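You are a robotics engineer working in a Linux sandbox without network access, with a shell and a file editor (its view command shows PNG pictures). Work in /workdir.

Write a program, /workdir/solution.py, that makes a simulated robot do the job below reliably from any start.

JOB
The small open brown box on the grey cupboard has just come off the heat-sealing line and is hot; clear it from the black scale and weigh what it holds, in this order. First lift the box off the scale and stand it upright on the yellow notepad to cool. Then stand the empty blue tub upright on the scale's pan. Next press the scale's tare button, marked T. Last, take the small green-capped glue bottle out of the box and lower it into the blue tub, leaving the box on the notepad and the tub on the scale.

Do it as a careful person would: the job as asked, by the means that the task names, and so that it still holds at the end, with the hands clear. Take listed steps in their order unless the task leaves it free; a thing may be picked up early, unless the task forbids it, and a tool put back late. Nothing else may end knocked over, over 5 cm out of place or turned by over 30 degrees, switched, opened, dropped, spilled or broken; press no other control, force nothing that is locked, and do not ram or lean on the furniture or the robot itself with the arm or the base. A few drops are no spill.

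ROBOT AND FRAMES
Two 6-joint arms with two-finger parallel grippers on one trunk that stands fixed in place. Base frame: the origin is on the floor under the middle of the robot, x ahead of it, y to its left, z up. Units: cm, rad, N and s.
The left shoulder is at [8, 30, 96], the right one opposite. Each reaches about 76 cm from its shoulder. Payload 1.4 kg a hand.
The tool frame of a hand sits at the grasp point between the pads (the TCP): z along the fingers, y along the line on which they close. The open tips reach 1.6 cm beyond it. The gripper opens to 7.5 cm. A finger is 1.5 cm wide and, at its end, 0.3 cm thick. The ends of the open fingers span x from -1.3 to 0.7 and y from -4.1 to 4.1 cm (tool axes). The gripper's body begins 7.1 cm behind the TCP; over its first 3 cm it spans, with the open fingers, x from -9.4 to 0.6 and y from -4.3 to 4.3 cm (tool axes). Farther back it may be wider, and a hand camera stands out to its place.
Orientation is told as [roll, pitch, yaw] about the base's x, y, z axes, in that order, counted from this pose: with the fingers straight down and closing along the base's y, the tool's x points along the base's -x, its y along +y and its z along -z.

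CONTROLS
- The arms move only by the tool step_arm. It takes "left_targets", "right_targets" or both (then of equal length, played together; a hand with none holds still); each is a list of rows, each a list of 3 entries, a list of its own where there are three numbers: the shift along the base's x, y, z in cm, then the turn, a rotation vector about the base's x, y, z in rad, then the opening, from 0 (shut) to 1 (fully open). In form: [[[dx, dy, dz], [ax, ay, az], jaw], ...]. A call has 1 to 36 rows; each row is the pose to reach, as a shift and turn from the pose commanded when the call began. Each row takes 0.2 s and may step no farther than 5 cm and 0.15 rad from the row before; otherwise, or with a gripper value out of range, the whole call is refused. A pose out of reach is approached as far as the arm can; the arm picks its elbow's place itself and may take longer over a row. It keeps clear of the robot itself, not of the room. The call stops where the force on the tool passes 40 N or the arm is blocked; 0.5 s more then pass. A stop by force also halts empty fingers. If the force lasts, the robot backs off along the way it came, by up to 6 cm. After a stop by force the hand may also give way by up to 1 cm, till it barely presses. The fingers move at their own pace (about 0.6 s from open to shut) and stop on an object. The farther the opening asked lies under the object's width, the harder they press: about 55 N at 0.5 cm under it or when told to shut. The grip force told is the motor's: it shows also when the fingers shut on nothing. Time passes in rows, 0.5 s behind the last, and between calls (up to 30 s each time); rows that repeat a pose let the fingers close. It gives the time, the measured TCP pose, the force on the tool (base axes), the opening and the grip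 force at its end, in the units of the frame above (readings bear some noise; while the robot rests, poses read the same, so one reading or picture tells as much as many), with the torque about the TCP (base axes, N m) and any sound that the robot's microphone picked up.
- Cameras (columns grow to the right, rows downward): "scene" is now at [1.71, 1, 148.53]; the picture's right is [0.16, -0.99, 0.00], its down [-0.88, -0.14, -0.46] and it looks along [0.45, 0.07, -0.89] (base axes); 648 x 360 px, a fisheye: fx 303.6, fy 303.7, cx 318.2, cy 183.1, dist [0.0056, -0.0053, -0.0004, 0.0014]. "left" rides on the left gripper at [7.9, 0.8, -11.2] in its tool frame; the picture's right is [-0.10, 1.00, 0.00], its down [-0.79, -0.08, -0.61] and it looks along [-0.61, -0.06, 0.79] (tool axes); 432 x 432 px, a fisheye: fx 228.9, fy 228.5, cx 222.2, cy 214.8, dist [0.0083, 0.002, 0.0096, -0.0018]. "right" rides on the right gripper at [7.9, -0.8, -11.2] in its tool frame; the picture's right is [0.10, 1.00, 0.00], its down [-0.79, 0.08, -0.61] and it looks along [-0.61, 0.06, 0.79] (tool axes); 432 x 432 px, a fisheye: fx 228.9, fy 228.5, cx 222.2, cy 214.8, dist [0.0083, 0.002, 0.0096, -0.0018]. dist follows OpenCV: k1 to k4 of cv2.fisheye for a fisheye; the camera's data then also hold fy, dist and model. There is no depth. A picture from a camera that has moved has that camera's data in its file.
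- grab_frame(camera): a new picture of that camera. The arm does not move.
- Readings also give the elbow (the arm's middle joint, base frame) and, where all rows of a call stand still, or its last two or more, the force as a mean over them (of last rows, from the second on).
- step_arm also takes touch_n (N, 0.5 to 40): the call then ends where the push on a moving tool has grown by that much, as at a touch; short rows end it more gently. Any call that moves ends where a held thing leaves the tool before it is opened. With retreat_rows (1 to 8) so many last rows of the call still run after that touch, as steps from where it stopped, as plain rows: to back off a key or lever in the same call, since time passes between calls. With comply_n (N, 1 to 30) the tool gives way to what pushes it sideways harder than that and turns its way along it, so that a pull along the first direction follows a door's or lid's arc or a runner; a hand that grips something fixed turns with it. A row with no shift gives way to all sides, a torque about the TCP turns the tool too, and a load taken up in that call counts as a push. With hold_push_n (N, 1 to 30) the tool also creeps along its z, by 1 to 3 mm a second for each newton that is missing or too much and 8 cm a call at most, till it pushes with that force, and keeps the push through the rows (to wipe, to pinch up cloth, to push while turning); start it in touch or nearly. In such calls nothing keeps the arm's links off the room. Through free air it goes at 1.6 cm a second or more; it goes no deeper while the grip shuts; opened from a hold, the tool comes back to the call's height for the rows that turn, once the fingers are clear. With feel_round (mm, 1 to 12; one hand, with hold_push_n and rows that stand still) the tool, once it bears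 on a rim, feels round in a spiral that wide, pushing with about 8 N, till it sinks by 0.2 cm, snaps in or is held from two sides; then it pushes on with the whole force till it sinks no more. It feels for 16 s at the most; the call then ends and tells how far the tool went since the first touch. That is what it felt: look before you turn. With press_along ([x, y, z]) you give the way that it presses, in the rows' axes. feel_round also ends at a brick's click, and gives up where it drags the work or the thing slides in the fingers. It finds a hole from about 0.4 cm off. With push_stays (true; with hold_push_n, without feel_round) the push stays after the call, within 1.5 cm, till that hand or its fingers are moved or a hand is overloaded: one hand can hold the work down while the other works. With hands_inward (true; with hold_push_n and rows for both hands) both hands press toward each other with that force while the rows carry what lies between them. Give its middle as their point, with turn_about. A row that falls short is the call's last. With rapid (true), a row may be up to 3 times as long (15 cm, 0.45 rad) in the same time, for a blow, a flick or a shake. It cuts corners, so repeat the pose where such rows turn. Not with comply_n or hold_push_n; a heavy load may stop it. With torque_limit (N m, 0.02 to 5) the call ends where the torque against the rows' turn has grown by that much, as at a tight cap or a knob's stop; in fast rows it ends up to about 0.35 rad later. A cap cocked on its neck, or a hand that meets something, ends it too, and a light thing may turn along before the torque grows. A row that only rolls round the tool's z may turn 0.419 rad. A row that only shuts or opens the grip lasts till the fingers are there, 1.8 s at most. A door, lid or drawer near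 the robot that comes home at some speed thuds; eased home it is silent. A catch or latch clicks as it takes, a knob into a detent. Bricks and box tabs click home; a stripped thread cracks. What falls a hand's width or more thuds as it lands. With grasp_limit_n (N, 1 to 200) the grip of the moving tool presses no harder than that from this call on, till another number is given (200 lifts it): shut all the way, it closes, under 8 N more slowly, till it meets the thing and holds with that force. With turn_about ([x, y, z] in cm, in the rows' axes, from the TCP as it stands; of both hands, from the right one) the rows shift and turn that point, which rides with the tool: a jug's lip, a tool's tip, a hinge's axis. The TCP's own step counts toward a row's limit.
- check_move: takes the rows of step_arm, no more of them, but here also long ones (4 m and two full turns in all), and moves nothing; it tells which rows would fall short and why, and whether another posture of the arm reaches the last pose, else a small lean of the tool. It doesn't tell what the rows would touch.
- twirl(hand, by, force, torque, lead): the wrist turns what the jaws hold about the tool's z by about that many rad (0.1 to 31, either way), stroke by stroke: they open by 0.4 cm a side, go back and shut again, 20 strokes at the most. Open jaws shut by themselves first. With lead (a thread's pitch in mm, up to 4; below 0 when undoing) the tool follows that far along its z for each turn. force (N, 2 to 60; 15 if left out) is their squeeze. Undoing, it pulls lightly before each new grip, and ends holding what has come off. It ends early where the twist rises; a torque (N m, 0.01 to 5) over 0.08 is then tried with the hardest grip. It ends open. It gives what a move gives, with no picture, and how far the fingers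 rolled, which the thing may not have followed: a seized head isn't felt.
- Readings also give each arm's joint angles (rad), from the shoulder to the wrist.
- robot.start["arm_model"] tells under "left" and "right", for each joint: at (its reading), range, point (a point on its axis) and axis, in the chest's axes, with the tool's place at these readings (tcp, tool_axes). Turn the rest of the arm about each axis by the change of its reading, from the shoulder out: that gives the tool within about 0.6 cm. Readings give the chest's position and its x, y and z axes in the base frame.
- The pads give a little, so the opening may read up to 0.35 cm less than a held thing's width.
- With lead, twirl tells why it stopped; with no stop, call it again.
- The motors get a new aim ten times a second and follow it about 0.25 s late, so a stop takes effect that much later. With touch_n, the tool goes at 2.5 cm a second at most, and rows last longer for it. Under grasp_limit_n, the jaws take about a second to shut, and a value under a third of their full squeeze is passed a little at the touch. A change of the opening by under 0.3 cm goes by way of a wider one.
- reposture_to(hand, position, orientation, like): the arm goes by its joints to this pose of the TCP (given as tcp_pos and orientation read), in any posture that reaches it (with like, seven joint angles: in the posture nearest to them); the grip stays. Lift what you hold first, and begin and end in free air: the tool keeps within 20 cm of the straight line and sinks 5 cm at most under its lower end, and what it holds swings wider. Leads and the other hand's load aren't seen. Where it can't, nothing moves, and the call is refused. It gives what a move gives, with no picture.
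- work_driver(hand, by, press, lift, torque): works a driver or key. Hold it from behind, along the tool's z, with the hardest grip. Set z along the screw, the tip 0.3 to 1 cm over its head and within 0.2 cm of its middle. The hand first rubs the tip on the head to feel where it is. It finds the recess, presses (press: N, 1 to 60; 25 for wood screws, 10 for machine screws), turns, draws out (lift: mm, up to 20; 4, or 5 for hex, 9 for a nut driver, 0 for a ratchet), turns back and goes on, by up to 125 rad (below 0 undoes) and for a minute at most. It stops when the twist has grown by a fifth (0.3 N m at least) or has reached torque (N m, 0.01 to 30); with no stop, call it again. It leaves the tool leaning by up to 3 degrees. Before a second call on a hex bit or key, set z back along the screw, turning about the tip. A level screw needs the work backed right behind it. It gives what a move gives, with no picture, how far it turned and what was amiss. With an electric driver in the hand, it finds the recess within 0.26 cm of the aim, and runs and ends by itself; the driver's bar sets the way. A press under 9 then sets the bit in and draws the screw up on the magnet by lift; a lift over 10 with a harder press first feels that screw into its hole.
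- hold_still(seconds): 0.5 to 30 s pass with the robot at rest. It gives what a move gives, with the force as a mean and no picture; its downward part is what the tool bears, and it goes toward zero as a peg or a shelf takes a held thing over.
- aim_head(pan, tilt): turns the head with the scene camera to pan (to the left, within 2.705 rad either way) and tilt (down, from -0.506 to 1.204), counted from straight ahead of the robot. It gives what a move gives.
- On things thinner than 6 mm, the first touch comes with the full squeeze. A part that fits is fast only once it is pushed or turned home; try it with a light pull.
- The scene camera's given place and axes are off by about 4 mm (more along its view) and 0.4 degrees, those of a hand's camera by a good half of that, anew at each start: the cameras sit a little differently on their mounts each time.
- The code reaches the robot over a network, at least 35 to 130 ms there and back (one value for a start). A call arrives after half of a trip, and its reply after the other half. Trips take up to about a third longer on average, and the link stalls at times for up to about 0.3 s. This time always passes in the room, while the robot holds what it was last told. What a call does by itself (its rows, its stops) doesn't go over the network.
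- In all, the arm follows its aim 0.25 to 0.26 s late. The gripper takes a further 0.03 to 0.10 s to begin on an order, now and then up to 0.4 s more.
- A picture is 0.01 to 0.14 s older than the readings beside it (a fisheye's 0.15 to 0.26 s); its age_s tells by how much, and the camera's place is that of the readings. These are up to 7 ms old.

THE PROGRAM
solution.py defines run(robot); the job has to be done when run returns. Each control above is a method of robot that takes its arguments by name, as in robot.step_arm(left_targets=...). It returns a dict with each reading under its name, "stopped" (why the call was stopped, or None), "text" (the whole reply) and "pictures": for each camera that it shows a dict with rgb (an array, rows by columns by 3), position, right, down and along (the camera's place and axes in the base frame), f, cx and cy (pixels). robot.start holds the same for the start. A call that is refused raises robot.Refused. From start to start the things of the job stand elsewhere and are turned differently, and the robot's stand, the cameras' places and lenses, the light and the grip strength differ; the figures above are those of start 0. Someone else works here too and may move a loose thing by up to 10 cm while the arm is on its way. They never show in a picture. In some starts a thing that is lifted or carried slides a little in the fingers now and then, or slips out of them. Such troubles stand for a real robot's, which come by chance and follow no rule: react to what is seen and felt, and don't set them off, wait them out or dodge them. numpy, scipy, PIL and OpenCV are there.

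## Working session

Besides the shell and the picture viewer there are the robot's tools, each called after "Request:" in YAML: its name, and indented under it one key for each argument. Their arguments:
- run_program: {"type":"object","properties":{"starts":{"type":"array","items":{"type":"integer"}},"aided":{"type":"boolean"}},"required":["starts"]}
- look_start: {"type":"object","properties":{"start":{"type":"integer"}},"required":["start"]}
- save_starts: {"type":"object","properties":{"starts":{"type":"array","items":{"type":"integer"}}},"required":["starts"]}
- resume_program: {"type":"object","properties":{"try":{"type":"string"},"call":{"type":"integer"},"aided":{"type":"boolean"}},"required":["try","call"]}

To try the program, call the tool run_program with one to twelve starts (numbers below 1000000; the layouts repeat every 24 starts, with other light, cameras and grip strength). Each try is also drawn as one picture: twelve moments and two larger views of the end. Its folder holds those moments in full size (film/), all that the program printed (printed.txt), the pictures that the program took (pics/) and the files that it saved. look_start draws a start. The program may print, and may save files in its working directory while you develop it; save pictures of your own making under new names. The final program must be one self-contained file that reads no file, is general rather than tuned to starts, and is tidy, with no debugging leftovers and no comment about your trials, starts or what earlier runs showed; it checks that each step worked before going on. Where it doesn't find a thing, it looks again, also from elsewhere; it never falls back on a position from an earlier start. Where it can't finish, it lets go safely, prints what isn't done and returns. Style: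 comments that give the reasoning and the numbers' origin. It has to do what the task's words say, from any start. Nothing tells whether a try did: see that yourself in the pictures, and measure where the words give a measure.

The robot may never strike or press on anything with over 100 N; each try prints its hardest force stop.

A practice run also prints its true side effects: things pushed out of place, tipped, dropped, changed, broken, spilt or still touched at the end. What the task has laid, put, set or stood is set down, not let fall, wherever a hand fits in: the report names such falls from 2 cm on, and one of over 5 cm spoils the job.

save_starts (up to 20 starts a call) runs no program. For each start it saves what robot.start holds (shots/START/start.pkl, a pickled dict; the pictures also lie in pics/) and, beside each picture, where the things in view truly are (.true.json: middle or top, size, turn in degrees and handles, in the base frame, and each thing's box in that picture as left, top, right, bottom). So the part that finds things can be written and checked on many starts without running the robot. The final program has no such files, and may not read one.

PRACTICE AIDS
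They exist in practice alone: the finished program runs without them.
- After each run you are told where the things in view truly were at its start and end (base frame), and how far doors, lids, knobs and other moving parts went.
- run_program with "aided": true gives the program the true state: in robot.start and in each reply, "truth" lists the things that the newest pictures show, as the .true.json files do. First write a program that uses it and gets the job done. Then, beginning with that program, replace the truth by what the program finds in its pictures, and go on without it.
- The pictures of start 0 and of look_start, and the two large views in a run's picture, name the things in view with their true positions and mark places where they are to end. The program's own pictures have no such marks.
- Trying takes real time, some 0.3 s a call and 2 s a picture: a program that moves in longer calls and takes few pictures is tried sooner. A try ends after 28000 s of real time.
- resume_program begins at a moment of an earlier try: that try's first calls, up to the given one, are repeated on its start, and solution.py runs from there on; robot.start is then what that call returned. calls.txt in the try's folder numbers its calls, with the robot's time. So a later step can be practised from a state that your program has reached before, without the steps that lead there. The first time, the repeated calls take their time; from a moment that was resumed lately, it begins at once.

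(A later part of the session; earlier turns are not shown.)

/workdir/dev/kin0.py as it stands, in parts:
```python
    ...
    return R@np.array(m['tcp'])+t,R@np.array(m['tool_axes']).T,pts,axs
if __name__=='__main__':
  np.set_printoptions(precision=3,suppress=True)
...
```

View /workdir/dev/z.png

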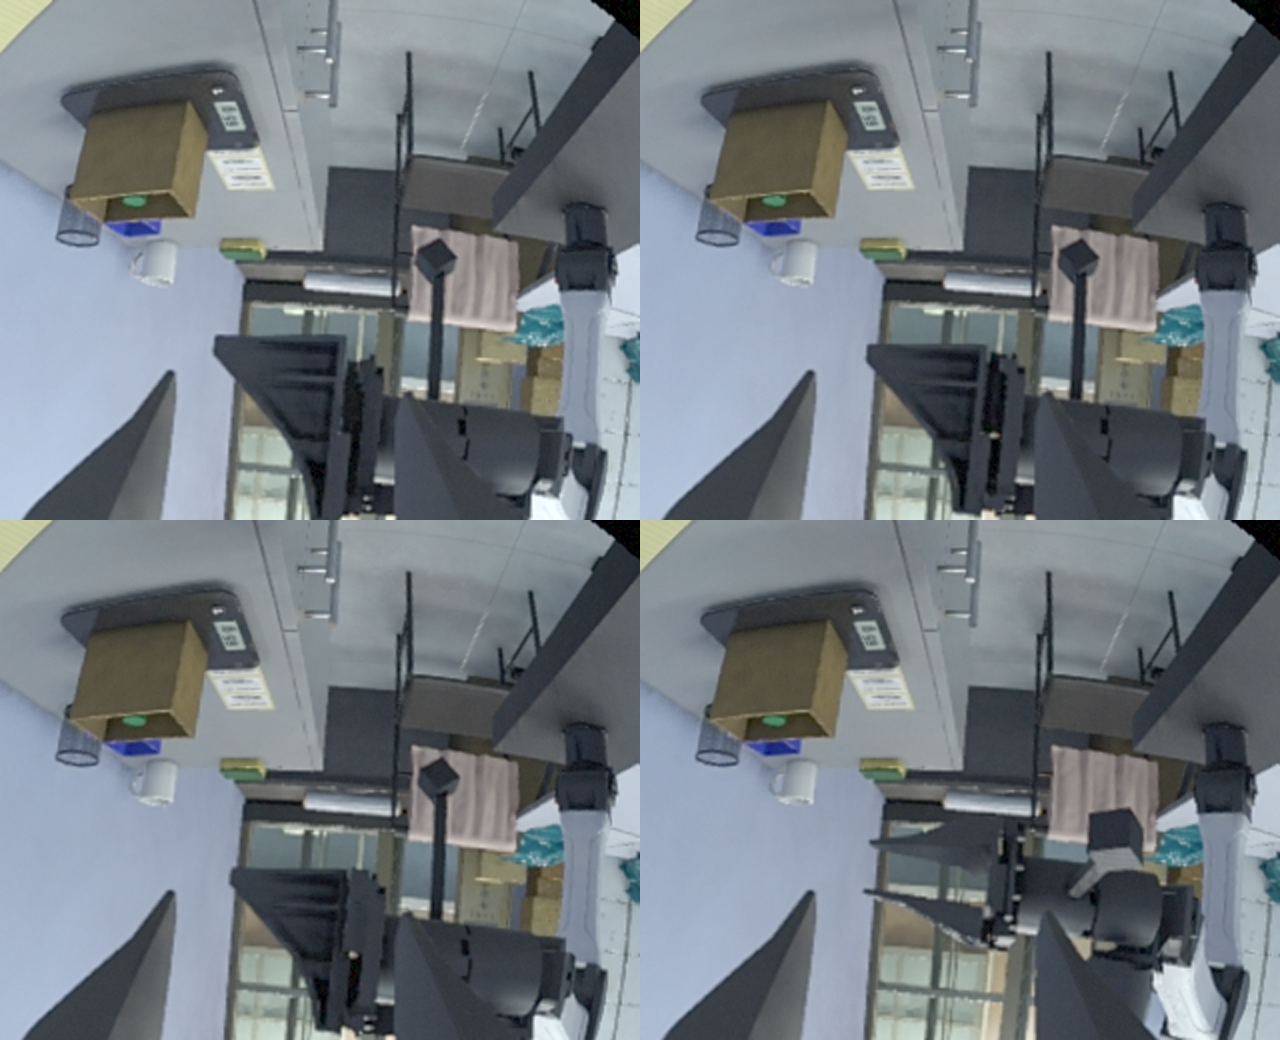

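View /workdir/dev/z2.png

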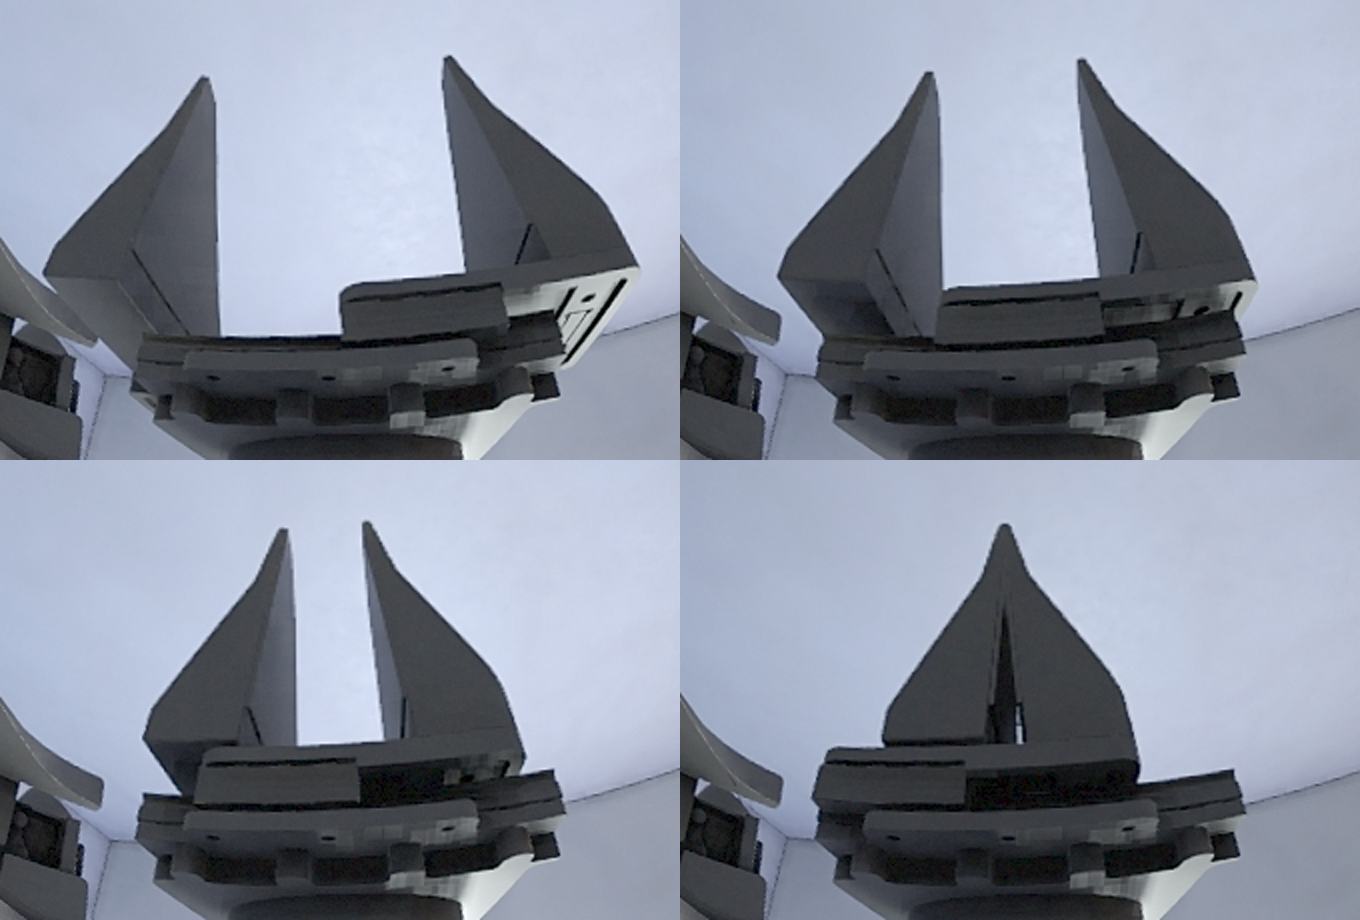

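View /workdir/dev/z3.png

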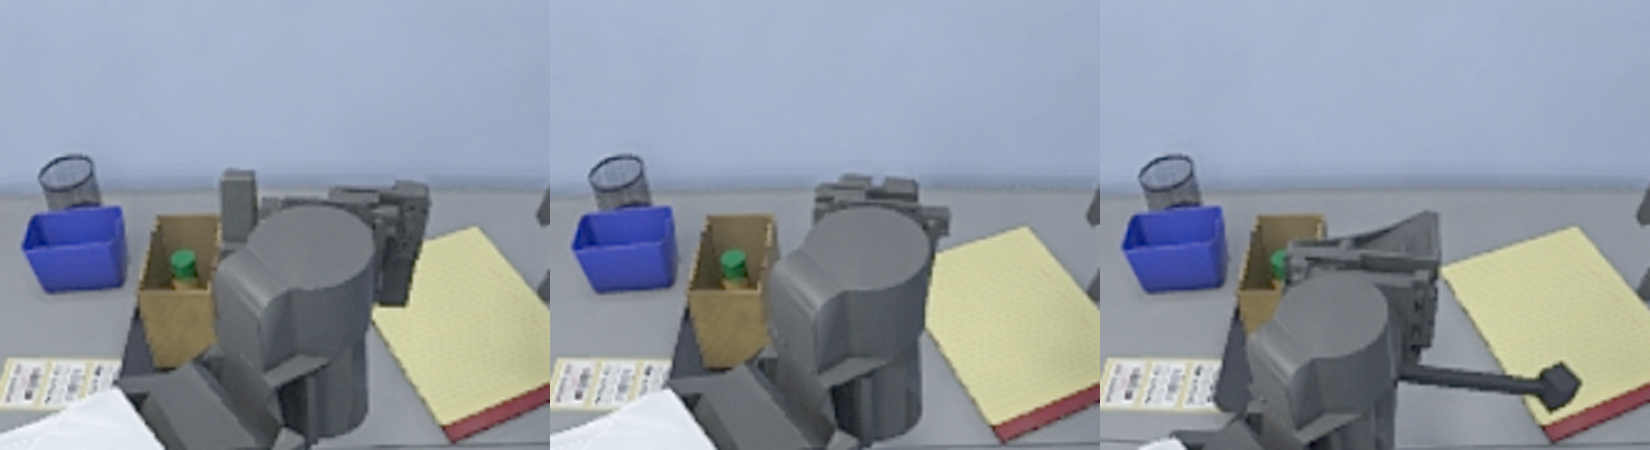

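```bash
cd /workdir; cat > dev/tri.py <<'E'
import cv2,pickle,numpy as np
from scipy.spatial.transform import Rotation as Rot
np.set_printoptions(precision=2,suppress=True)
L=pickle.load(open('runs/005_start0/log.pkl','rb'))
D=np.diag([-1.,1,-1])
st=None;V=[];W=[]
for t,r in L:
    if t=='mv': st=r
    for c,p in r['pictures'].items():
        if c=='left': V.append((st,p))
        if c=='right': W.append((st,p))
def ray(p,u,v):
    x=(u-p['cx'])/p['f'];y=(v-p['cy'])/p['fy'];td=np.hypot(x,y);th=td
    for _ in range(8): th=td/(1+sum(k*th**(2*i+2) for i,k in enumerate(p['dist'])))
    return np.sin(th)*(x/td*p['right']+y/td*p['down'])+np.cos(th)*p['along']
def tl(st,p,u,v):
    R=Rot.from_euler('xyz',st['left_orientation']).as_matrix()@D
    return R.T@(p['position']-st['left_tcp_pos']),R.T@ray(p,u,v)
for st,p in V:
    R=Rot.from_euler('xyz',st['left_orientation']).as_matrix()@D
    print(st['left_finger_gap'],R.T@(p['position']-st['left_tcp_pos']),R.T@p['right'],R.T@p['along'])
pts={'Ltip':(-1,[(205,77),(249,72),(283,69),(321,65)]),'Rtip':(1,[(448,57),(402,59),(367,62),(328,65)]),
'Lkink':(-1,[(180,112),(222,114),(258,117),(304,114)]),'Rkink':(1,[(475,100),(432,105),(395,108),(350,113)]),
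'Lc':(-1,[(62,245),(110,245),(152,248),(208,252)]),'Rc':(1,[(600,192),(548,202),(497,211),(440,220)]),
'Lb':(-1,[(45,275),(98,275),(143,277),(203,280)]),'Rb':(1,[(640,268),(575,275),(523,282),(458,290)]),
'Lin':(-1,[(133,250),(197,248),(245,247),(308,246)]),'Rin':(1,[(532,225),(462,233),(403,238),(338,243)])}
for n,(s,q) in pts.items():
    A=0;b=0
    for (st,p),(X,Y) in zip(V,q):
        o,d=tl(st,p,60+X/2-.25,150+Y/2-.25);o=o-np.array([0,s*st['left_finger_gap']/2,0])
        M=np.eye(3)-np.outer(d,d);A=A+M;b=b+M@o
    print(n,np.linalg.solve(A,b))
st,p=W[3]
for X,Y in [(232,348),(232,363),(345,352),(290,425),(308,455),(315,505),(340,510),(378,365),(438,240),(420,255),(458,258),(440,278),(400,395),(500,410),(500,490)]:
    o,d=tl(st,p,80+X/2-.25,Y/2-.25)
    print((X,Y),o+d*(-0.5-o[1])/d[1])
E
python3 dev/tri.py
```

```text
7.5 [  7.97   0.81 -11.26] [-0.1  1.  -0. ] [-0.61 -0.06  0.79]
4.53 [  7.97   0.85 -11.24] [-0.1  1.  -0. ] [-0.61 -0.06  0.79]
2.3 [  7.98   0.83 -11.24] [-0.1  1.  -0. ] [-0.61 -0.06  0.79]
0.02 [  7.98   0.83 -11.29] [-0.1  1.  -0. ] [-0.61 -0.06  0.79]
Ltip [1.02 0.05 1.05]
Rtip [1.02 0.28 1.03]
Lkink [ 0.66 -0.52 -0.71]
Rkink [ 0.25  0.9  -0.43]
Lc [ 0.78 -2.34 -5.58]
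Rc [ 0.94  2.52 -5.24]
Lb [ 1.09 -2.15 -6.59]
Rb [ 0.96  2.52 -7.12]
Lin [ 0.95 -0.2  -5.75]
Rin [ 1.24  0.46 -5.98]
(232, 348) [-0.41 -0.5   1.34]
(232, 363) [-1.39 -0.5   1.23]
(345, 352) [ 0.08 -0.5  -5.97]
(290, 425) [-4.96 -0.5  -3.02]
(308, 455) [-6.73 -0.5  -4.39]
(315, 505) [-9.96 -0.5  -5.25]
(340, 510) [-10.07  -0.5   -6.91]
(378, 365) [-0.49 -0.5  -8.13]
(438, 240) [  8.26  -0.5  -11.28]
(420, 255) [  7.04  -0.5  -10.16]
(458, 258) [  7.22  -0.5  -12.69]
(440, 278) [  5.67  -0.5  -11.58]
(400, 395) [-2.2  -0.5  -9.74]
(500, 410) [ -2.28  -0.5  -16.46]
(500, 490) [ -7.47  -0.5  -17.34]
```

```bash
cd /workdir; cat > dev/col.py <<'E'
import json,pickle,numpy as np,cv2
np.set_printoptions(precision=2,suppress=True,linewidth=200)
def proj(p,P):
    d=(np.atleast_2d(P)-p['position'])@np.array([p['right'],p['down'],p['along']]).T
    r=np.hypot(d[:,0],d[:,1]);th=np.arctan2(r,d[:,2]);td=th*(1+sum(k*th**(2*i+2) for i,k in enumerate(p['dist'])))
    return np.c_[p['cx']+p['f']*td*d[:,0]/r,p['cy']+p['fy']*td*d[:,1]/r]
for s in range(24):
    T={}
    for c in ['scene','left','right']:
        for t in json.load(open(f'shots/{s}/pics/000_{c}.true.json'))['things']: T.setdefault(t['name'],t)
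    p=pickle.load(open(f'shots/{s}/start.pkl','rb'))['pictures']['scene']
    im=p['rgb'].astype(float)
    def at(P,r=2):
        u,v=np.round(proj(p,np.array(P,float))[0]).astype(int);return np.median(im[max(v-r,0):v+r+1,u-r:u+r+1].reshape(-1,3),0).astype(int)
    b=np.array(T['small open box']['centre']);n=np.array(T['notepad']['centre'])
    blue=im[(im[...,2]>2*im[...,1]+15)]
    g=im[(im[...,1]>1.8*im[...,0]+10)&(im[...,1]>1.3*im[...,2])]
    print(s,'table',at([70,b[1]-12,82]),'box',at(b+[-6.5,0,0]),'in',at(b+[6.2,0,4]),'pad',at(n+[0,3,.4]),'scale',at(b+[-4,-6.5,-6.1],1),'tub',np.median(blue,0),'cap',np.median(g,0),'wall',at([95,0,110]),p['f'],p['cx'],p['cy'])
E
python3 dev/col.py; python3 -c "
import cv2,pickle,numpy as np
L=pickle.load(open('runs/004_start0/log.pkl','rb'))
P=[p['rgb'][:,:,::-1] for t,r in L[1:] for c,p in r['pictures'].items() if c=='left']
def g(i): return (255*(i/255.)**.6).astype(np.uint8)
cv2.imwrite('dev/z.png',np.hstack([cv2.resize(g(P[0])[40:190,80:310],None,fx=4,fy=4,interpolation=cv2.INTER_CUBIC),cv2.resize(g(P[2])[30:180,280:420],None,fx=4,fy=4,interpolation=cv2.INTER_CUBIC)]))
"
```

```text
0 table [102 110 120] box [67 55 30] in [65 56 34] pad [185 184 121] scale [27 31 37] tub [ 18.  26. 115.] cap [15.  52.5 23.5] wall [72 80 87] 303.6 318.2 183.1
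1 table [79 84 86] box [66 54 26] in [57 47 27] pad [161 158  94] scale [22 23 27] tub [15. 21. 82.] cap [16.  60.5 27. ] wall [58 64 65] 303.6 318.2 183.1
2 table [76 83 89] box [47 37 19] in [48 39 23] pad [156 156  95] scale [13 14 14] tub [15. 21. 80.] cap [13. 41. 20.] wall [103 118 145] 303.6 318.2 183.1
3 table [104 117 131] box [77 64 36] in [65 56 36] pad [193 198 136] scale [22 25 32] tub [ 13.  22. 107.] cap [16.  56.5 29. ] wall [116 137 175] 303.6 318.2 183.1
4 table [ 85 101 114] box [65 57 30] in [54 48 30] pad [133 144  96] scale [23 29 36] tub [15. 21. 95.] cap [16.  62.5 35.5] wall [105 128 165] 303.6 318.2 183.1
5 table [ 88  95 102] box [69 57 29] in [60 50 30] pad [176 173 110] scale [17 17 21] tub [16. 23. 96.] cap [16. 57. 32.] wall [111 128 158] 303.6 318.2 183.1
6 table [ 95 104 110] box [78 62 30] in [63 51 29] pad [174 174 109] scale [25 27 33] tub [15. 21. 92.] cap [16. 55. 30.] wall [115 128 154] 303.6 318.2 183.1
7 table [108 112 113] box [84 68 34] in [72 59 34] pad [196 188 116] scale [30 32 37] tub [ 18.  24. 101.] cap [21. 68. 31.] wall [124 138 164] 303.6 318.2 183.1
8 table [79 87 93] box [59 50 26] in [46 40 24] pad [150 153  95] scale [21 25 31] tub [10. 17. 87.] cap [15.  59.  30.5] wall [ 98 120 151] 303.6 318.2 183.1
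9 table [ 90 105 121] box [63 56 31] in [62 56 37] pad [170 181 128] scale [22 27 36] tub [18. 26. 94.] cap [13. 54. 28.] wall [124 149 191] 303.6 318.2 183.1
10 table [80 86 85] box [66 53 25] in [53 44 24] pad [159 157  92] scale [22 26 28] tub [11. 18. 80.] cap [15. 55. 24.] wall [103 117 138] 303.6 318.2 183.1
11 table [81 92 98] box [63 53 27] in [58 50 30] pad [154 156 101] scale [21 24 30] tub [12.  19.  83.5] cap [14. 66. 37.] wall [103 122 150] 303.6 318.2 183.1
12 table [94 94 99] box [73 55 27] in [63 48 28] pad [171 161  99] scale [25 25 30] tub [19.  24.5 99. ] cap [16. 63. 33.] wall [114 122 148] 303.6 318.2 183.1
13 table [69 58 62] box [68 57 30] in [57 50 30] pad [175 178 112] scale [26 29 36] tub [ 16.  24. 105.] cap [16.  60.5 28.5] wall [57 63 68] 303.6 318.2 183.1
14 table [79 88 87] box [60 48 25] in [55 46 28] pad [166 167 104] scale [22 24 29] tub [10.5 18.  90. ] cap [13. 53. 28.] wall [108 125 155] 303.6 318.2 183.1
15 table [89 90 90] box [67 53 26] in [54 43 24] pad [157 148  83] scale [26 26 29] tub [13. 19. 88.] cap [20.  68.5 36. ] wall [111 121 145] 303.6 318.2 183.1
16 table [157 158  97] box [65 53 26] in [52 44 25] pad [160 162  98] scale [23 26 30] tub [12. 19. 90.] cap [14.  57.5 27. ] wall [107 124 153] 303.6 318.2 183.1
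17 table [108 114 122] box [75 62 34] in [61 52 33] pad [190 186 123] scale [30 33 41] tub [19. 24. 94.] cap [18. 63. 32.] wall [118 135 171] 303.6 318.2 183.1
18 table [84 90 95] box [65 52 25] in [52 43 25] pad [154 152  94] scale [23 24 29] tub [16. 20. 89.] cap [15. 51. 26.] wall [101 115 140] 303.6 318.2 183.1
19 table [ 85  92 101] box [64 53 29] in [61 51 31] pad [164 164 108] scale [21 23 29] tub [16. 22. 89.] cap [17. 62. 31.] wall [110 133 171] 303.6 318.2 183.1
20 table [87 94 98] box [65 51 23] in [58 46 25] pad [162 161 101] scale [18 19 20] tub [12. 19. 88.] cap [16.  52.5 22. ] wall [108 121 142] 303.6 318.2 183.1
21 table [81 86 95] box [67 53 27] in [60 49 30] pad [165 163 107] scale [23 24 32] tub [10. 17. 90.] cap [15. 56. 30.] wall [68 72 79] 303.6 318.2 183.1
22 table [ 97 104 108] box [84 72 35] in [70 60 34] pad [180 178 111] scale [28 31 37] tub [ 16.  23. 104.] cap [21.  70.  36.5] wall [122 140 168] 303.6 318.2 183.1
23 table [107 116 120] box [80 63 31] in [73 59 33] pad [190 191 120] scale [31 34 39] tub [17. 25. 96.] cap [20.  70.5 35.5] wall [132 148 175] 303.6 318.2 183.1
```

View /workdir/dev/z.png

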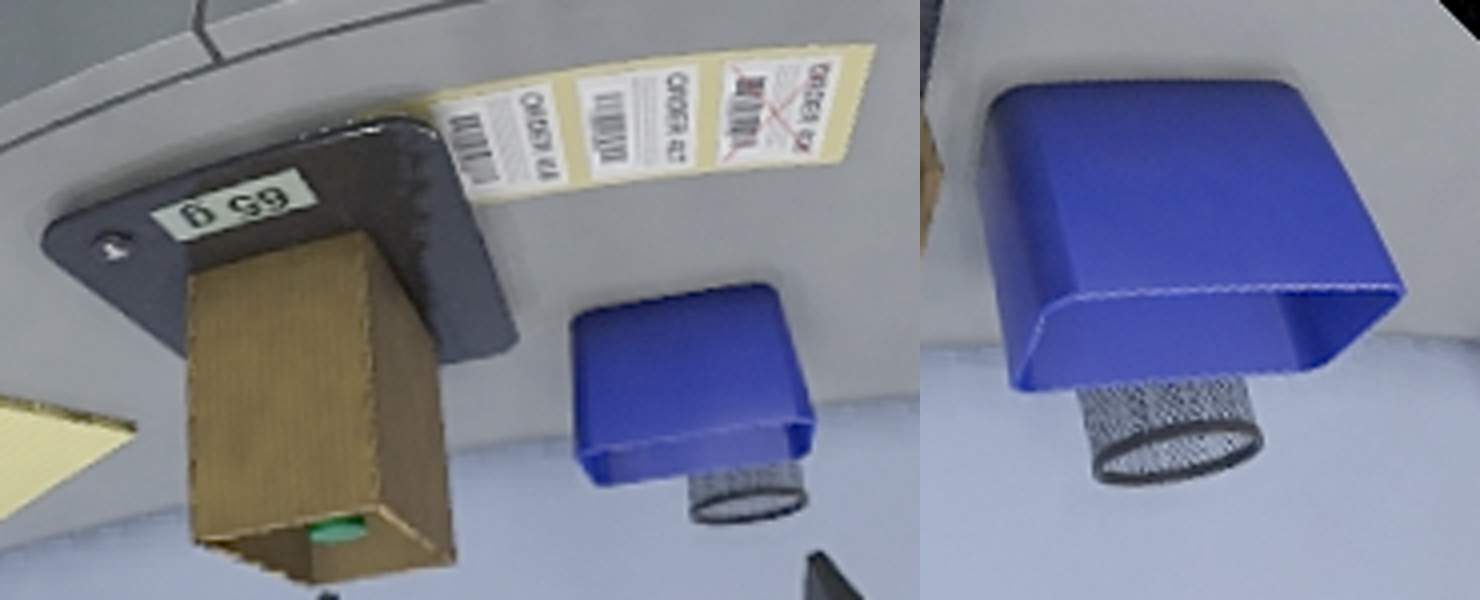

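```bash
cd /workdir; cat > dev/reach.py <<'E'
import json,numpy as np
def tool(pitch,yaw):
    c,s,C,S=np.cos(pitch),np.sin(pitch),np.cos(yaw),np.sin(yaw)
    c,s,C,S=np.broadcast_arrays(c,s,C,S)
    x=np.stack([-c*C,-c*S,-s],-1);z=np.stack([s*C,s*S,-c],-1);return x,z
def span(sy,p,pitch,yaw):
    x,z=tool(pitch,yaw);W=p-16.63*z-4.4*x
    dx,dy=W[...,0]-6,W[...,1]-sy;r=np.hypot(dx,dy)
    pt=np.arctan2((z[...,0]*dx+z[...,1]*dy)/r,-z[...,2])
    return np.hypot(r-2-7.4*np.sin(pt),W[...,2]+7.4*np.cos(pt)-96)
rad=np.radians
def d(a): return np.stack([np.cos(a),np.sin(a),0*a],-1)
for s in range(24):
    T={}
    for c in ['scene','left','right']:
        for t in json.load(open(f'shots/{s}/pics/000_{c}.true.json'))['things']: T.setdefault(t['name'],t)
    b=np.array(T['small open box']['centre']);n=np.array(T['notepad']['centre']);ny=rad(T['notepad']['yaw'])
    t=np.array(T['blue tub']['centre']);ty=rad(T['blue tub']['yaw'])
    out=f'{s:2d} ys {b[1]:5.1f} '
    U,V,Y=np.meshgrid(np.arange(-8,8.1,1),np.arange(-12,12.1,1),rad(np.arange(-70,71,5.)));U,V,Y=U.ravel(),V.ravel(),Y.ravel()
    c,sn=abs(np.cos(Y-ny)),abs(np.sin(Y-ny))
    mg=np.minimum(10.5-abs(U)-6.5*c-4.1*sn,14.85-abs(V)-6.5*sn-4.1*c)
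    C=n+U[:,None]*d(np.array(ny))+V[:,None]*d(np.array(ny+np.pi/2));C[:,2]=0
    for P in (55,60):
      th=rad(P)
      box={};bot={}
      for h,sy in (('L',30),('R',-30)):
        best=np.full(len(U),99.)
        for side in (1,-1):
            pk=span(sy,np.array([b[0]-1,b[1]+side*4,96-1.5+1.5]),th,0.)
            pl=span(sy,C-1*d(Y)+side*4*d(Y+np.pi/2)+[0,0,95],th,Y)
            best=np.minimum(best,np.maximum(pk,pl))
        pk=span(sy,np.array([b[0]-4,b[1]-np.sign(b[1]-sy)*4,96-.5]),th,0.)
        box[h]=best
        az=np.arctan2(b[1]-sy,b[0]-6)
        pl=span(sy,np.array([b[0],b[1],96])-2.5*d(np.array(az)),th,az)
        bot[h]=np.maximum(pl,span(sy,C+[0,0,95],th,Y))
      for m in (1,3):
        r=[(np.where(mg>=m,np.maximum(box[a],bot[c]),99).min(),a+c) for a in 'LR' for c in 'LR']
        out+=' | P%d m%d %.1f %s'%((P,m)+min(r))
    r=[]
    for k in range(4):
        y=ty+k*np.pi/2;w=3.9 if k%2==0 else 6.5
        if np.cos(y)<.2: continue
        for side in (1,-1): r.append((span(30,np.array([t[0],t[1],89.5])+side*w*d(np.array(y+np.pi/2)),rad(55),y),k%2))
    print(out,' tub %.1f %d'%min(r), 'tubplace %.1f'%span(30,np.array([b[0],b[1],92.]),rad(55),np.arctan2(b[1]-30,b[0]-6)))
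E
python3 dev/reach.py
```

```text
 0 ys  18.0  | P55 m1 53.7 LL | P55 m3 56.3 LL | P60 m1 51.9 LL | P60 m3 54.5 LL  tub 52.1 1 tubplace 43.0
 1 ys  11.5  | P55 m1 55.4 RR | P55 m3 55.4 RR | P60 m1 53.7 RR | P60 m3 53.7 RR  tub 46.0 0 tubplace 44.5
 2 ys  23.8  | P55 m1 52.9 LL | P55 m3 55.5 LL | P60 m1 51.1 LL | P60 m3 53.7 LL  tub 48.6 1 tubplace 42.1
 3 ys  18.6  | P55 m1 57.3 LL | P55 m3 60.0 LL | P60 m1 55.5 LL | P60 m3 58.2 LL  tub 53.0 0 tubplace 47.6
 4 ys  -4.1  | P55 m1 47.2 RR | P55 m3 47.2 RR | P60 m1 45.3 RR | P60 m3 45.3 RR  tub 49.1 1 tubplace 50.6
 5 ys  13.4  | P55 m1 49.1 LL | P55 m3 51.7 LL | P60 m1 47.2 LL | P60 m3 49.9 LL  tub 44.3 1 tubplace 44.0
 6 ys  -3.3  | P55 m1 49.6 RR | P55 m3 51.5 RR | P60 m1 47.8 RR | P60 m3 49.7 RR  tub 46.6 1 tubplace 50.2
 7 ys  12.6  | P55 m1 53.8 LR | P55 m3 54.9 LR | P60 m1 52.0 LR | P60 m3 53.3 LR  tub 50.0 1 tubplace 44.2
 8 ys  14.1  | P55 m1 54.7 LR | P55 m3 55.2 LR | P60 m1 52.8 LR | P60 m3 53.4 LR  tub 48.9 1 tubplace 43.8
 9 ys  18.3  | P55 m1 52.2 LL | P55 m3 54.4 LL | P60 m1 50.3 LL | P60 m3 52.6 LL  tub 43.7 1 tubplace 42.9
10 ys  12.7  | P55 m1 54.0 LR | P55 m3 56.2 RR | P60 m1 52.3 LR | P60 m3 54.5 RR  tub 50.0 0 tubplace 44.2
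11 ys  14.7  | P55 m1 55.1 LR | P55 m3 57.5 RR | P60 m1 53.3 LR | P60 m3 55.8 RR  tub 46.0 0 tubplace 43.7
12 ys  17.3  | P55 m1 54.9 LL | P55 m3 56.5 LR | P60 m1 53.1 LL | P60 m3 54.7 LR  tub 49.6 1 tubplace 43.1
13 ys  10.7  | P55 m1 54.9 RR | P55 m3 54.9 RR | P60 m1 53.2 RR | P60 m3 53.2 RR  tub 51.1 1 tubplace 44.8
14 ys  17.5  | P55 m1 48.1 LL | P55 m3 50.8 LL | P60 m1 46.3 LL | P60 m3 49.0 LL  tub 51.7 1 tubplace 43.1
15 ys  -2.0  | P55 m1 48.1 RR | P55 m3 48.1 RR | P60 m1 46.2 RR | P60 m3 46.2 RR  tub 48.6 1 tubplace 49.6
16 ys  -1.1  | P55 m1 48.5 RR | P55 m3 48.5 RR | P60 m1 46.7 RR | P60 m3 46.7 RR  tub 49.7 1 tubplace 49.2
17 ys  13.6  | P55 m1 56.8 RR | P55 m3 56.8 RR | P60 m1 55.1 RR | P60 m3 55.1 RR  tub 45.7 1 tubplace 44.0
18 ys  12.1  | P55 m1 55.8 RR | P55 m3 55.8 RR | P60 m1 54.1 RR | P60 m3 54.1 RR  tub 42.3 1 tubplace 44.4
19 ys  16.9  | P55 m1 48.6 LL | P55 m3 51.3 LL | P60 m1 46.8 LL | P60 m3 49.5 LL  tub 49.7 0 tubplace 43.2
20 ys  12.8  | P55 m1 53.9 LR | P55 m3 54.8 LR | P60 m1 52.1 LR | P60 m3 53.0 LR  tub 46.7 1 tubplace 44.2
21 ys  15.9  | P55 m1 55.3 LL | P55 m3 55.7 LR | P60 m1 53.5 LL | P60 m3 53.9 LR  tub 51.6 0 tubplace 43.4
22 ys   3.7  | P55 m1 50.9 RR | P55 m3 50.9 RR | P60 m1 49.1 RR | P60 m3 49.1 RR  tub 48.8 1 tubplace 47.2
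23 ys  16.3  | P55 m1 57.3 LR | P55 m3 58.5 RR | P60 m1 55.5 LR | P60 m3 56.9 RR  tub 44.2 1 tubplace 43.3
```

```bash
cd /workdir; mkdir -p src; cat > src/a_geom.py <<'E'
import cv2
import numpy as np
from scipy.spatial import ConvexHull
from scipy.spatial.transform import Rotation

rad = np.radians
UP = np.array([0.0, 0.0, 1.0])


# ------------------------------------------------------------------ geometry

def pose(place=(0, 0, 0), axes=np.eye(3)):
    """4 x 4 pose(s) from place(s) and rotation matrices."""
    place, axes = np.asarray(place, float), np.asarray(axes, float)
    out = np.zeros(np.broadcast_shapes(place.shape[:-1], axes.shape[:-2]) + (4, 4))
    out[..., :3, :3], out[..., :3, 3], out[..., 3, 3] = axes, place, 1.0
    return out


def turn(vector):
    return Rotation.from_rotvec(vector).as_matrix()


def turn_of(axes):
    return Rotation.from_matrix(axes).as_rotvec()


def standing(x, y, z, yaw=0.0):
    """Pose(s) of an upright thing."""
    x, y, z, yaw = np.broadcast_arrays(x, y, z, yaw)
    return pose(np.stack([x, y, z], -1), turn(yaw[..., None] * UP))


def put(at, points):
    """Points of a thing's own frame as they lie with the thing at the pose(s)."""
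    return points @ np.swapaxes(at[..., :3, :3], -1, -2) + at[..., None, :3, 3]


def shifted(at, by):
    out = at.copy()
    out[..., :3, 3] += by
    return out


def nudged(at, change):
    """The pose shifted by change[:3] and turned about its own origin by change[3:]."""
    return pose(at[:3, 3] + change[:3], turn(change[3:]) @ at[:3, :3])


def change_between(old, new):
    return np.r_[new[:3, 3] - old[:3, 3], turn_of(new[:3, :3] @ old[:3, :3].T)]


def yaw_of(at):
    return np.arctan2(at[..., 1, 0], at[..., 0, 0])


def lean_of(at):
    return np.arccos(np.clip(at[2, 2], -1, 1))


def unit(v):
    return v / np.maximum(np.linalg.norm(v, axis=-1, keepdims=True), 1e-9)


inv, norm = np.linalg.inv, np.linalg.norm


def ring(length, width, corner, z, middle=(0, 0)):
    """Outline of a level rectangle with rounded corners."""
    points = []
    for quarter, (sx, sy) in enumerate([(1, 1), (-1, 1), (-1, -1), (1, -1)]):
        for a in (quarter + np.linspace(0, 1, 6 if corner else 1)) * np.pi / 2:
            points.append([middle[0] + sx * (length / 2 - corner) + corner * np.cos(a),
                           middle[1] + sy * (width / 2 - corner) + corner * np.sin(a), z])
    return np.unique(np.round(points, 6), axis=0)


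def disc(diameter, z, middle=(0, 0)):
    return ring(diameter, diameter, diameter / 2, z, middle)


def block(x, y, z):
    return np.array([[a, b, c] for a in x for b in y for c in z], float)


class Solid:
    """The convex hull of some points: for outlines, hiding and clearances."""

    def __init__(self, *points):
        hull = ConvexHull(np.vstack(points))
        self.corners = hull.points[hull.vertices]
        self.faces = hull.equations
        self.planes = np.unique(np.round(self.faces, 5), axis=0)
        edges = [(i, j, np.delete(hull.simplices[i], k))
                 for i, near in enumerate(hull.neighbors) for k, j in enumerate(near) if i < j]
        self.sides = np.array([e[:2] for e in edges])
        self.ends = hull.points[np.array([e[2] for e in edges])]

    def gap(self, points):
        """Distance from the solid (a little short off its edges), negative inside."""
        return (points @ self.planes[:, :3].T + self.planes[:, 3]).max(-1)

    def hides(self, eye, points, margin):
        """Which lines of sight from the eye to the points cross the solid grown by margin."""
        start = self.planes[:, :3] @ eye + self.planes[:, 3] - margin
        if start.max() < 0:
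            return np.zeros(len(points), bool)
        rate = (points - eye) @ self.planes[:, :3].T
        cut = -start / np.where(np.abs(rate) < 1e-9, 1e-9, rate)
        enter = np.where(rate < 0, cut, 0).max(1)
        leave = np.where(rate >= 0, cut, 1).min(1)
        return enter < np.minimum(leave, 1)

    def outline(self, eye, step):
        """Points of the silhouette, step rad apart as the eye sees them, and their outward ways."""
        facing = self.faces[:, :3] @ eye + self.faces[:, 3] > 0
        a, b = np.swapaxes(self.ends[facing[self.sides[:, 0]] != facing[self.sides[:, 1]]], 0, 1)
        if not len(a):
            return np.zeros((0, 3)), np.zeros((0, 3))
        out = unit(np.cross(a - eye, b - eye))
        out *= np.sign(((a - self.corners.mean(0)) * out).sum(1))[:, None]
        arcs = norm(unit(a - eye) - unit(b - eye), axis=1)
        marks = np.arange(step / 2, arcs.sum(), step)
        edge = np.searchsorted(np.cumsum(arcs), marks)
        share = ((np.cumsum(arcs)[edge] - marks) / arcs[edge])[:, None]
        return a[edge] * share + b[edge] * (1 - share), out[edge]
E
cat > src/explore1.py <<'E'
import pickle
D=np.diag([-1.,1,-1])
def tool(pitch,yaw,roll=0):
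    return turn([0,0,yaw])@turn([0,-pitch,0])@D@turn([0,0,roll])
def run(robot):
    LOG=[]
    st=dict(robot.start)
    T={t['name']:t for t in st['truth']}
    def mv(h,p,R,jaw):
        p0=np.array(st[h+'_tcp_pos']);R0=Rotation.from_euler('xyz',st[h+'_orientation']).as_matrix()@D
        d=np.array(p)-p0;rv=turn_of(R@R0.T)
        n=int(max(norm(d)/3,norm(rv)/.12,3))+1
        r=robot.step_arm(**{h+'_targets':[[list(d*(i+1)/n),list(rv*(i+1)/n),jaw] for i in range(n)]})
        st.update(r);LOG.append(('mv',r))
        if r['stopped']: print(h,p,r[h+'_tcp_pos'],r['stopped'])
    def pic(c):
        r=robot.grab_frame(camera=c);LOG.append(('grab',r));T.update({t['name']:t for t in r['truth']})
    LOG.append(('mv',robot.start))
    robot.aim_head(pan=0.1,tilt=0.75)
    mv('left',[38,34,106],tool(.9,0),.5)
    mv('right',[38,-34,106],tool(.9,0),.5)
    for c in ('scene','left','right'): pic(c)
    b=np.array(T['small open box']['centre']);t=np.array(T['blue tub']['centre'])
    for off,pitch,yaw in [([-10,0,14],.8,0),([-4,0,12],1.1,0),([-3,4,9],1.1,0),([-3,-4,9],1.1,-.4),([-3,0,12],.8,0),([-3,0,9],1.25,0.3)]:
        mv('left',b+off,tool(pitch,yaw),.5);pic('left')
    mv('left',[50,34,106],tool(.9,0),.5)
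    for off,pitch,yaw in [([-12,0,16],.8,0),([-6,0,10],1.1,.4),([-6,0,8],1.1,-.3)]:
        mv('left',t+off,tool(pitch,yaw),.5);pic('left')
    mv('left',[50,34,106],tool(.9,0),.5)
    mv('left',[38,34,106],tool(.9,0),.5)
    mv('right',[48,-10,106],tool(.9,0.5),.5);pic('right')
    mv('right',[56,b[1]-10,102],tool(1.1,0.5),.5);pic('right')
    mv('right',[48,-10,106],tool(.9,0.5),.5);pic('right')
    mv('right',[38,-34,106],tool(.9,0),.5)
    mv('left',[45,b[1],104],tool(.6,-.2),0)
    mv('left',b+[-12,-4,2],tool(.55,-.2),0);pic('left')
    pic('scene')
    pickle.dump(LOG,open('log.pkl','wb'))
E
cat src/a_geom.py src/explore1.py > solution.py
```

```text
(no output)
```

Request:
run_program:
  starts: [5,4,9]
  aided: true

```text
start 5: the program ran to its end; ended at 40 s after 38 calls; force stops 0; side effects: none; picture: runs/006_start5/film.png
truly, at the start (base frame, cm): small open box middle [64.8, 13.4, 89.9], turned 0.0 degrees; notepad middle [62.9, -12.6, 82.4], turned 96.0 degrees; blue tub middle [68.8, 36.1, 86.4], turned -72.0 degrees; kitchen scale pan top [64.8, 13.4, 83.8], turned -90.0 degrees; kitchen scale tare button middle [54.4, 7.9, 83.9], slid to -0.0 (shut 0.0, open 0.2); glue bottle middle [64.8, 13.4, 89.4], turned 0.0 degrees; blue tray top [68.8, 36.1, 82.4], turned -72.0 degrees; label backing sheet middle [57.0, 31.0, 82.0], turned 0.0 degrees; shipping label middle [57.0, 28.3, 82.1], turned 0.0 degrees; shipping label middle [57.0, 33.7, 82.1], turned 0.0 degrees; shipping label middle [57.0, 22.9, 82.1], turned 0.0 degrees; crossed-out label middle [57.0, 39.1, 82.1], turned 0.0 degrees; kitchen scale middle [63.0, 13.4, 82.9], turned -90.0 degrees; left grey cupboard door middle [47.7, 47.3, 65.0], turned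 to 0.0 degrees (shut 0.0, open 108.0); lid middle [64.8, 13.4, 94.0], turned 0.0 degrees; right grey cupboard door middle [47.7, -7.3, 65.0], turned to 0.0 degrees (shut 0.0, open 108.0)
truly, at the end (base frame, cm): small open box middle [64.8, 13.4, 89.9], turned 0.0 degrees; notepad middle [62.9, -12.6, 82.4], turned 96.0 degrees; blue tub middle [68.8, 36.1, 86.4], turned -72.0 degrees; kitchen scale pan top [64.8, 13.4, 83.8], turned -90.0 degrees; kitchen scale tare button middle [54.4, 7.9, 83.9], slid to -0.0 (shut 0.0, open 0.2); blue tray top [68.8, 36.1, 82.4], turned -72.0 degrees; kitchen scale middle [63.0, 13.4, 82.9], turned -90.0 degrees; shipping label middle [57.0, 22.9, 82.1], turned 0.0 degrees; shipping label middle [57.0, 28.3, 82.1], turned 0.0 degrees; label backing sheet middle [57.0, 31.0, 82.0], turned 0.0 degrees; shipping label middle [57.0, 33.7, 82.1], turned 0.0 degrees; crossed-out label middle [57.0, 39.1, 82.1], turned 0.0 degrees; right grey cupboard door middle [47.7, -7.3, 65.0], turned to 0.0 degrees (shut 0.0, open 108.0)
truly, parts that move: kitchen scale tare button slides from 0 (shut) to 2 (open) mm: -0 at the start, -0 to -0 on the way, -0 at the end; left grey cupboard door turns from 0 (shut) to 108 (open) degrees: 0 at the start, 0 to 0 on the way, 0 at the end; right grey cupboard door turns from 0 (shut) to 108 (open) degrees: 0 at the start, 0 to 0 on the way, 0 at the end

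start 4: the program ran to its end; ended at 42 s after 38 calls; force stops 0; side effects: none; picture: runs/006_start4/film.png
truly, at the start (base frame, cm): small open box middle [64.8, -4.1, 89.9], turned 0.0 degrees; notepad middle [62.4, -34.3, 82.4], turned 44.0 degrees; blue tub middle [74.3, 27.1, 86.4], turned 70.0 degrees; kitchen scale pan top [64.8, -4.1, 83.8], turned -90.0 degrees; kitchen scale tare button middle [54.4, -9.6, 83.9], slid to -0.0 (shut 0.0, open 0.2); glue bottle middle [64.8, -4.1, 89.4], turned 0.0 degrees; blue tray top [74.3, 27.1, 82.4], turned 70.0 degrees; crossed-out label middle [57.0, 19.1, 82.1], turned 0.0 degrees; right grey cupboard door middle [47.7, -27.3, 65.0], turned to 0.0 degrees (shut 0.0, open 108.0); shipping label middle [57.0, 13.7, 82.0], turned 0.0 degrees; left grey cupboard door middle [47.7, 27.3, 65.0], turned to 0.0 degrees (shut 0.0, open 108.0); label backing sheet middle [57.0, 11.0, 82.0], turned 0.0 degrees; shipping label middle [57.0, 8.3, 82.0], turned 0.0 degrees; sponge middle [64.5, 50.8, 83.6]; shipping label middle [57.0, 2.9, 82.0], turned 0.0 degrees; kitchen scale middle [63.0, -4.1, 82.9], turned -90.0 degrees
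truly, at the end (base frame, cm): small open box middle [64.8, -4.1, 89.9], turned 0.0 degrees; notepad middle [62.4, -34.3, 82.4], turned 44.0 degrees; blue tub middle [74.3, 27.1, 86.4], turned 70.0 degrees; kitchen scale tare button middle [54.4, -9.6, 83.9], slid to -0.0 (shut 0.0, open 0.2); blue tray top [74.3, 27.1, 82.4], turned 70.0 degrees; lid middle [64.8, -4.1, 94.0], turned 0.0 degrees; shipping label middle [57.0, 2.9, 82.0], turned 0.0 degrees; kitchen scale middle [63.0, -4.1, 82.9], turned -90.0 degrees; shipping label middle [57.0, 8.3, 82.0], turned 0.0 degrees; label backing sheet middle [57.0, 11.0, 82.0], turned 0.0 degrees; shipping label middle [57.0, 13.7, 82.0], turned 0.0 degrees; crossed-out label middle [57.0, 19.1, 82.1], turned 0.0 degrees; right grey cupboard door middle [47.7, -27.3, 65.0], turned to 0.0 degrees (shut 0.0, open 108.0)
truly, parts that move: kitchen scale tare button slides from 0 (shut) to 2 (open) mm: -0 at the start, -0 to -0 on the way, -0 at the end; right grey cupboard door turns from 0 (shut) to 108 (open) degrees: 0 at the start, 0 to 0 on the way, 0 at the end; left grey cupboard door turns from 0 (shut) to 108 (open) degrees: 0 at the start, 0 to 0 on the way, 0 at the end

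start 9: the program ran to its end; ended at 40 s after 38 calls; force stops 0; side effects: none; picture: runs/006_start9/film.png
truly, at the start (base frame, cm): small open box middle [64.8, 18.3, 89.9], turned 0.0 degrees; notepad middle [71.8, -8.6, 82.4], turned -109.0 degrees; blue tub middle [67.3, 41.6, 86.4], turned 113.0 degrees; kitchen scale pan top [64.8, 18.3, 83.8], turned -90.0 degrees; kitchen scale tare button middle [54.4, 12.8, 83.9], slid to -0.0 (shut 0.0, open 0.2); glue bottle middle [64.8, 18.3, 89.4], turned 0.0 degrees; blue tray top [67.3, 41.6, 82.4], turned 113.0 degrees; shipping label middle [57.0, 27.9, 82.1], turned 0.0 degrees; shipping label middle [57.0, 33.3, 82.1], turned 0.0 degrees; label backing sheet middle [57.0, 36.0, 82.0], turned 0.0 degrees; shipping label middle [57.0, 38.7, 82.1], turned 0.0 degrees; crossed-out label middle [57.0, 44.1, 82.1], turned 0.0 degrees; kitchen scale middle [63.0, 18.3, 82.9], turned -90.0 degrees; lid middle [64.8, 18.3, 94.0], turned 0.0 degrees; left grey cupboard door middle [47.7, 52.3, 65.0], turned to 0.0 degrees (shut 0.0, open 108.0); right grey cupboard door middle [47.7, -2.3, 65.0], turned to 0.0 degrees (shut 0.0, open 108.0)
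truly, at the end (base frame, cm): small open box middle [64.8, 18.3, 89.9], turned 0.0 degrees; notepad middle [71.8, -8.6, 82.4], turned -109.0 degrees; blue tub middle [67.3, 41.6, 86.4], turned 113.0 degrees; kitchen scale pan top [64.8, 18.3, 83.8], turned -90.0 degrees; kitchen scale tare button middle [54.4, 12.8, 83.9], slid to -0.0 (shut 0.0, open 0.2); blue tray top [67.3, 41.6, 82.4], turned 113.0 degrees; kitchen scale middle [63.0, 18.3, 82.9], turned -90.0 degrees; shipping label middle [57.0, 27.9, 82.1], turned 0.0 degrees; shipping label middle [57.0, 33.3, 82.1], turned 0.0 degrees; label backing sheet middle [57.0, 36.0, 82.0], turned 0.0 degrees; shipping label middle [57.0, 38.7, 82.1], turned 0.0 degrees; crossed-out label middle [57.0, 44.1, 82.1], turned 0.0 degrees; right grey cupboard door middle [47.7, -2.3, 65.0], turned to 0.0 degrees (shut 0.0, open 108.0)
truly, parts that move: kitchen scale tare button slides from 0 (shut) to 2 (open) mm: -0 at the start, -0 to -0 on the way, -0 at the end; left grey cupboard door turns from 0 (shut) to 108 (open) degrees: 0 at the start, 0 to 0 on the way, 0 at the end; right grey cupboard door turns from 0 (shut) to 108 (open) degrees: 0 at the start, 0 to 0 on the way, 0 at the end
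```

```bash
cd /workdir; cat > dev/mont.py <<'E'
import cv2,sys,glob,numpy as np,os
def mont(ims,cols,scale=1.0,out='dev/z.png'):
    ims=[cv2.resize(i,None,fx=scale,fy=scale,interpolation=cv2.INTER_AREA if scale<1 else cv2.INTER_CUBIC) for i in ims]
    h=max(i.shape[0] for i in ims);w=max(i.shape[1] for i in ims)
    ims=[cv2.copyMakeBorder(i,0,h-i.shape[0],0,w-i.shape[1],0) for i in ims]
    while len(ims)%cols: ims.append(ims[0]*0)
    cv2.imwrite(out,np.vstack([np.hstack(ims[i:i+cols]) for i in range(0,len(ims),cols)]))
if __name__=='__main__':
    cols=int(sys.argv[1]);scale=float(sys.argv[2]);ims=[]
    for f in sys.argv[3:]:
        i=cv2.imread(f);i=(255*(i/255.)**.75).astype(np.uint8)
        if i.shape[1]==648: i=i[:,108:540]
        elif i.shape[1]==432: i=i[:300,:][::-1,::-1].copy()
        i=i.copy();cv2.putText(i,os.path.basename(f)[:-4],(3,14),0,.5,(0,255,255),1);ims.append(i)
    mont(ims,cols,scale)
E
python3 dev/mont.py 4 0.8 $(ls runs/006_start5/pics/*.png | grep -v "000_")
```

```text
(no output)
```

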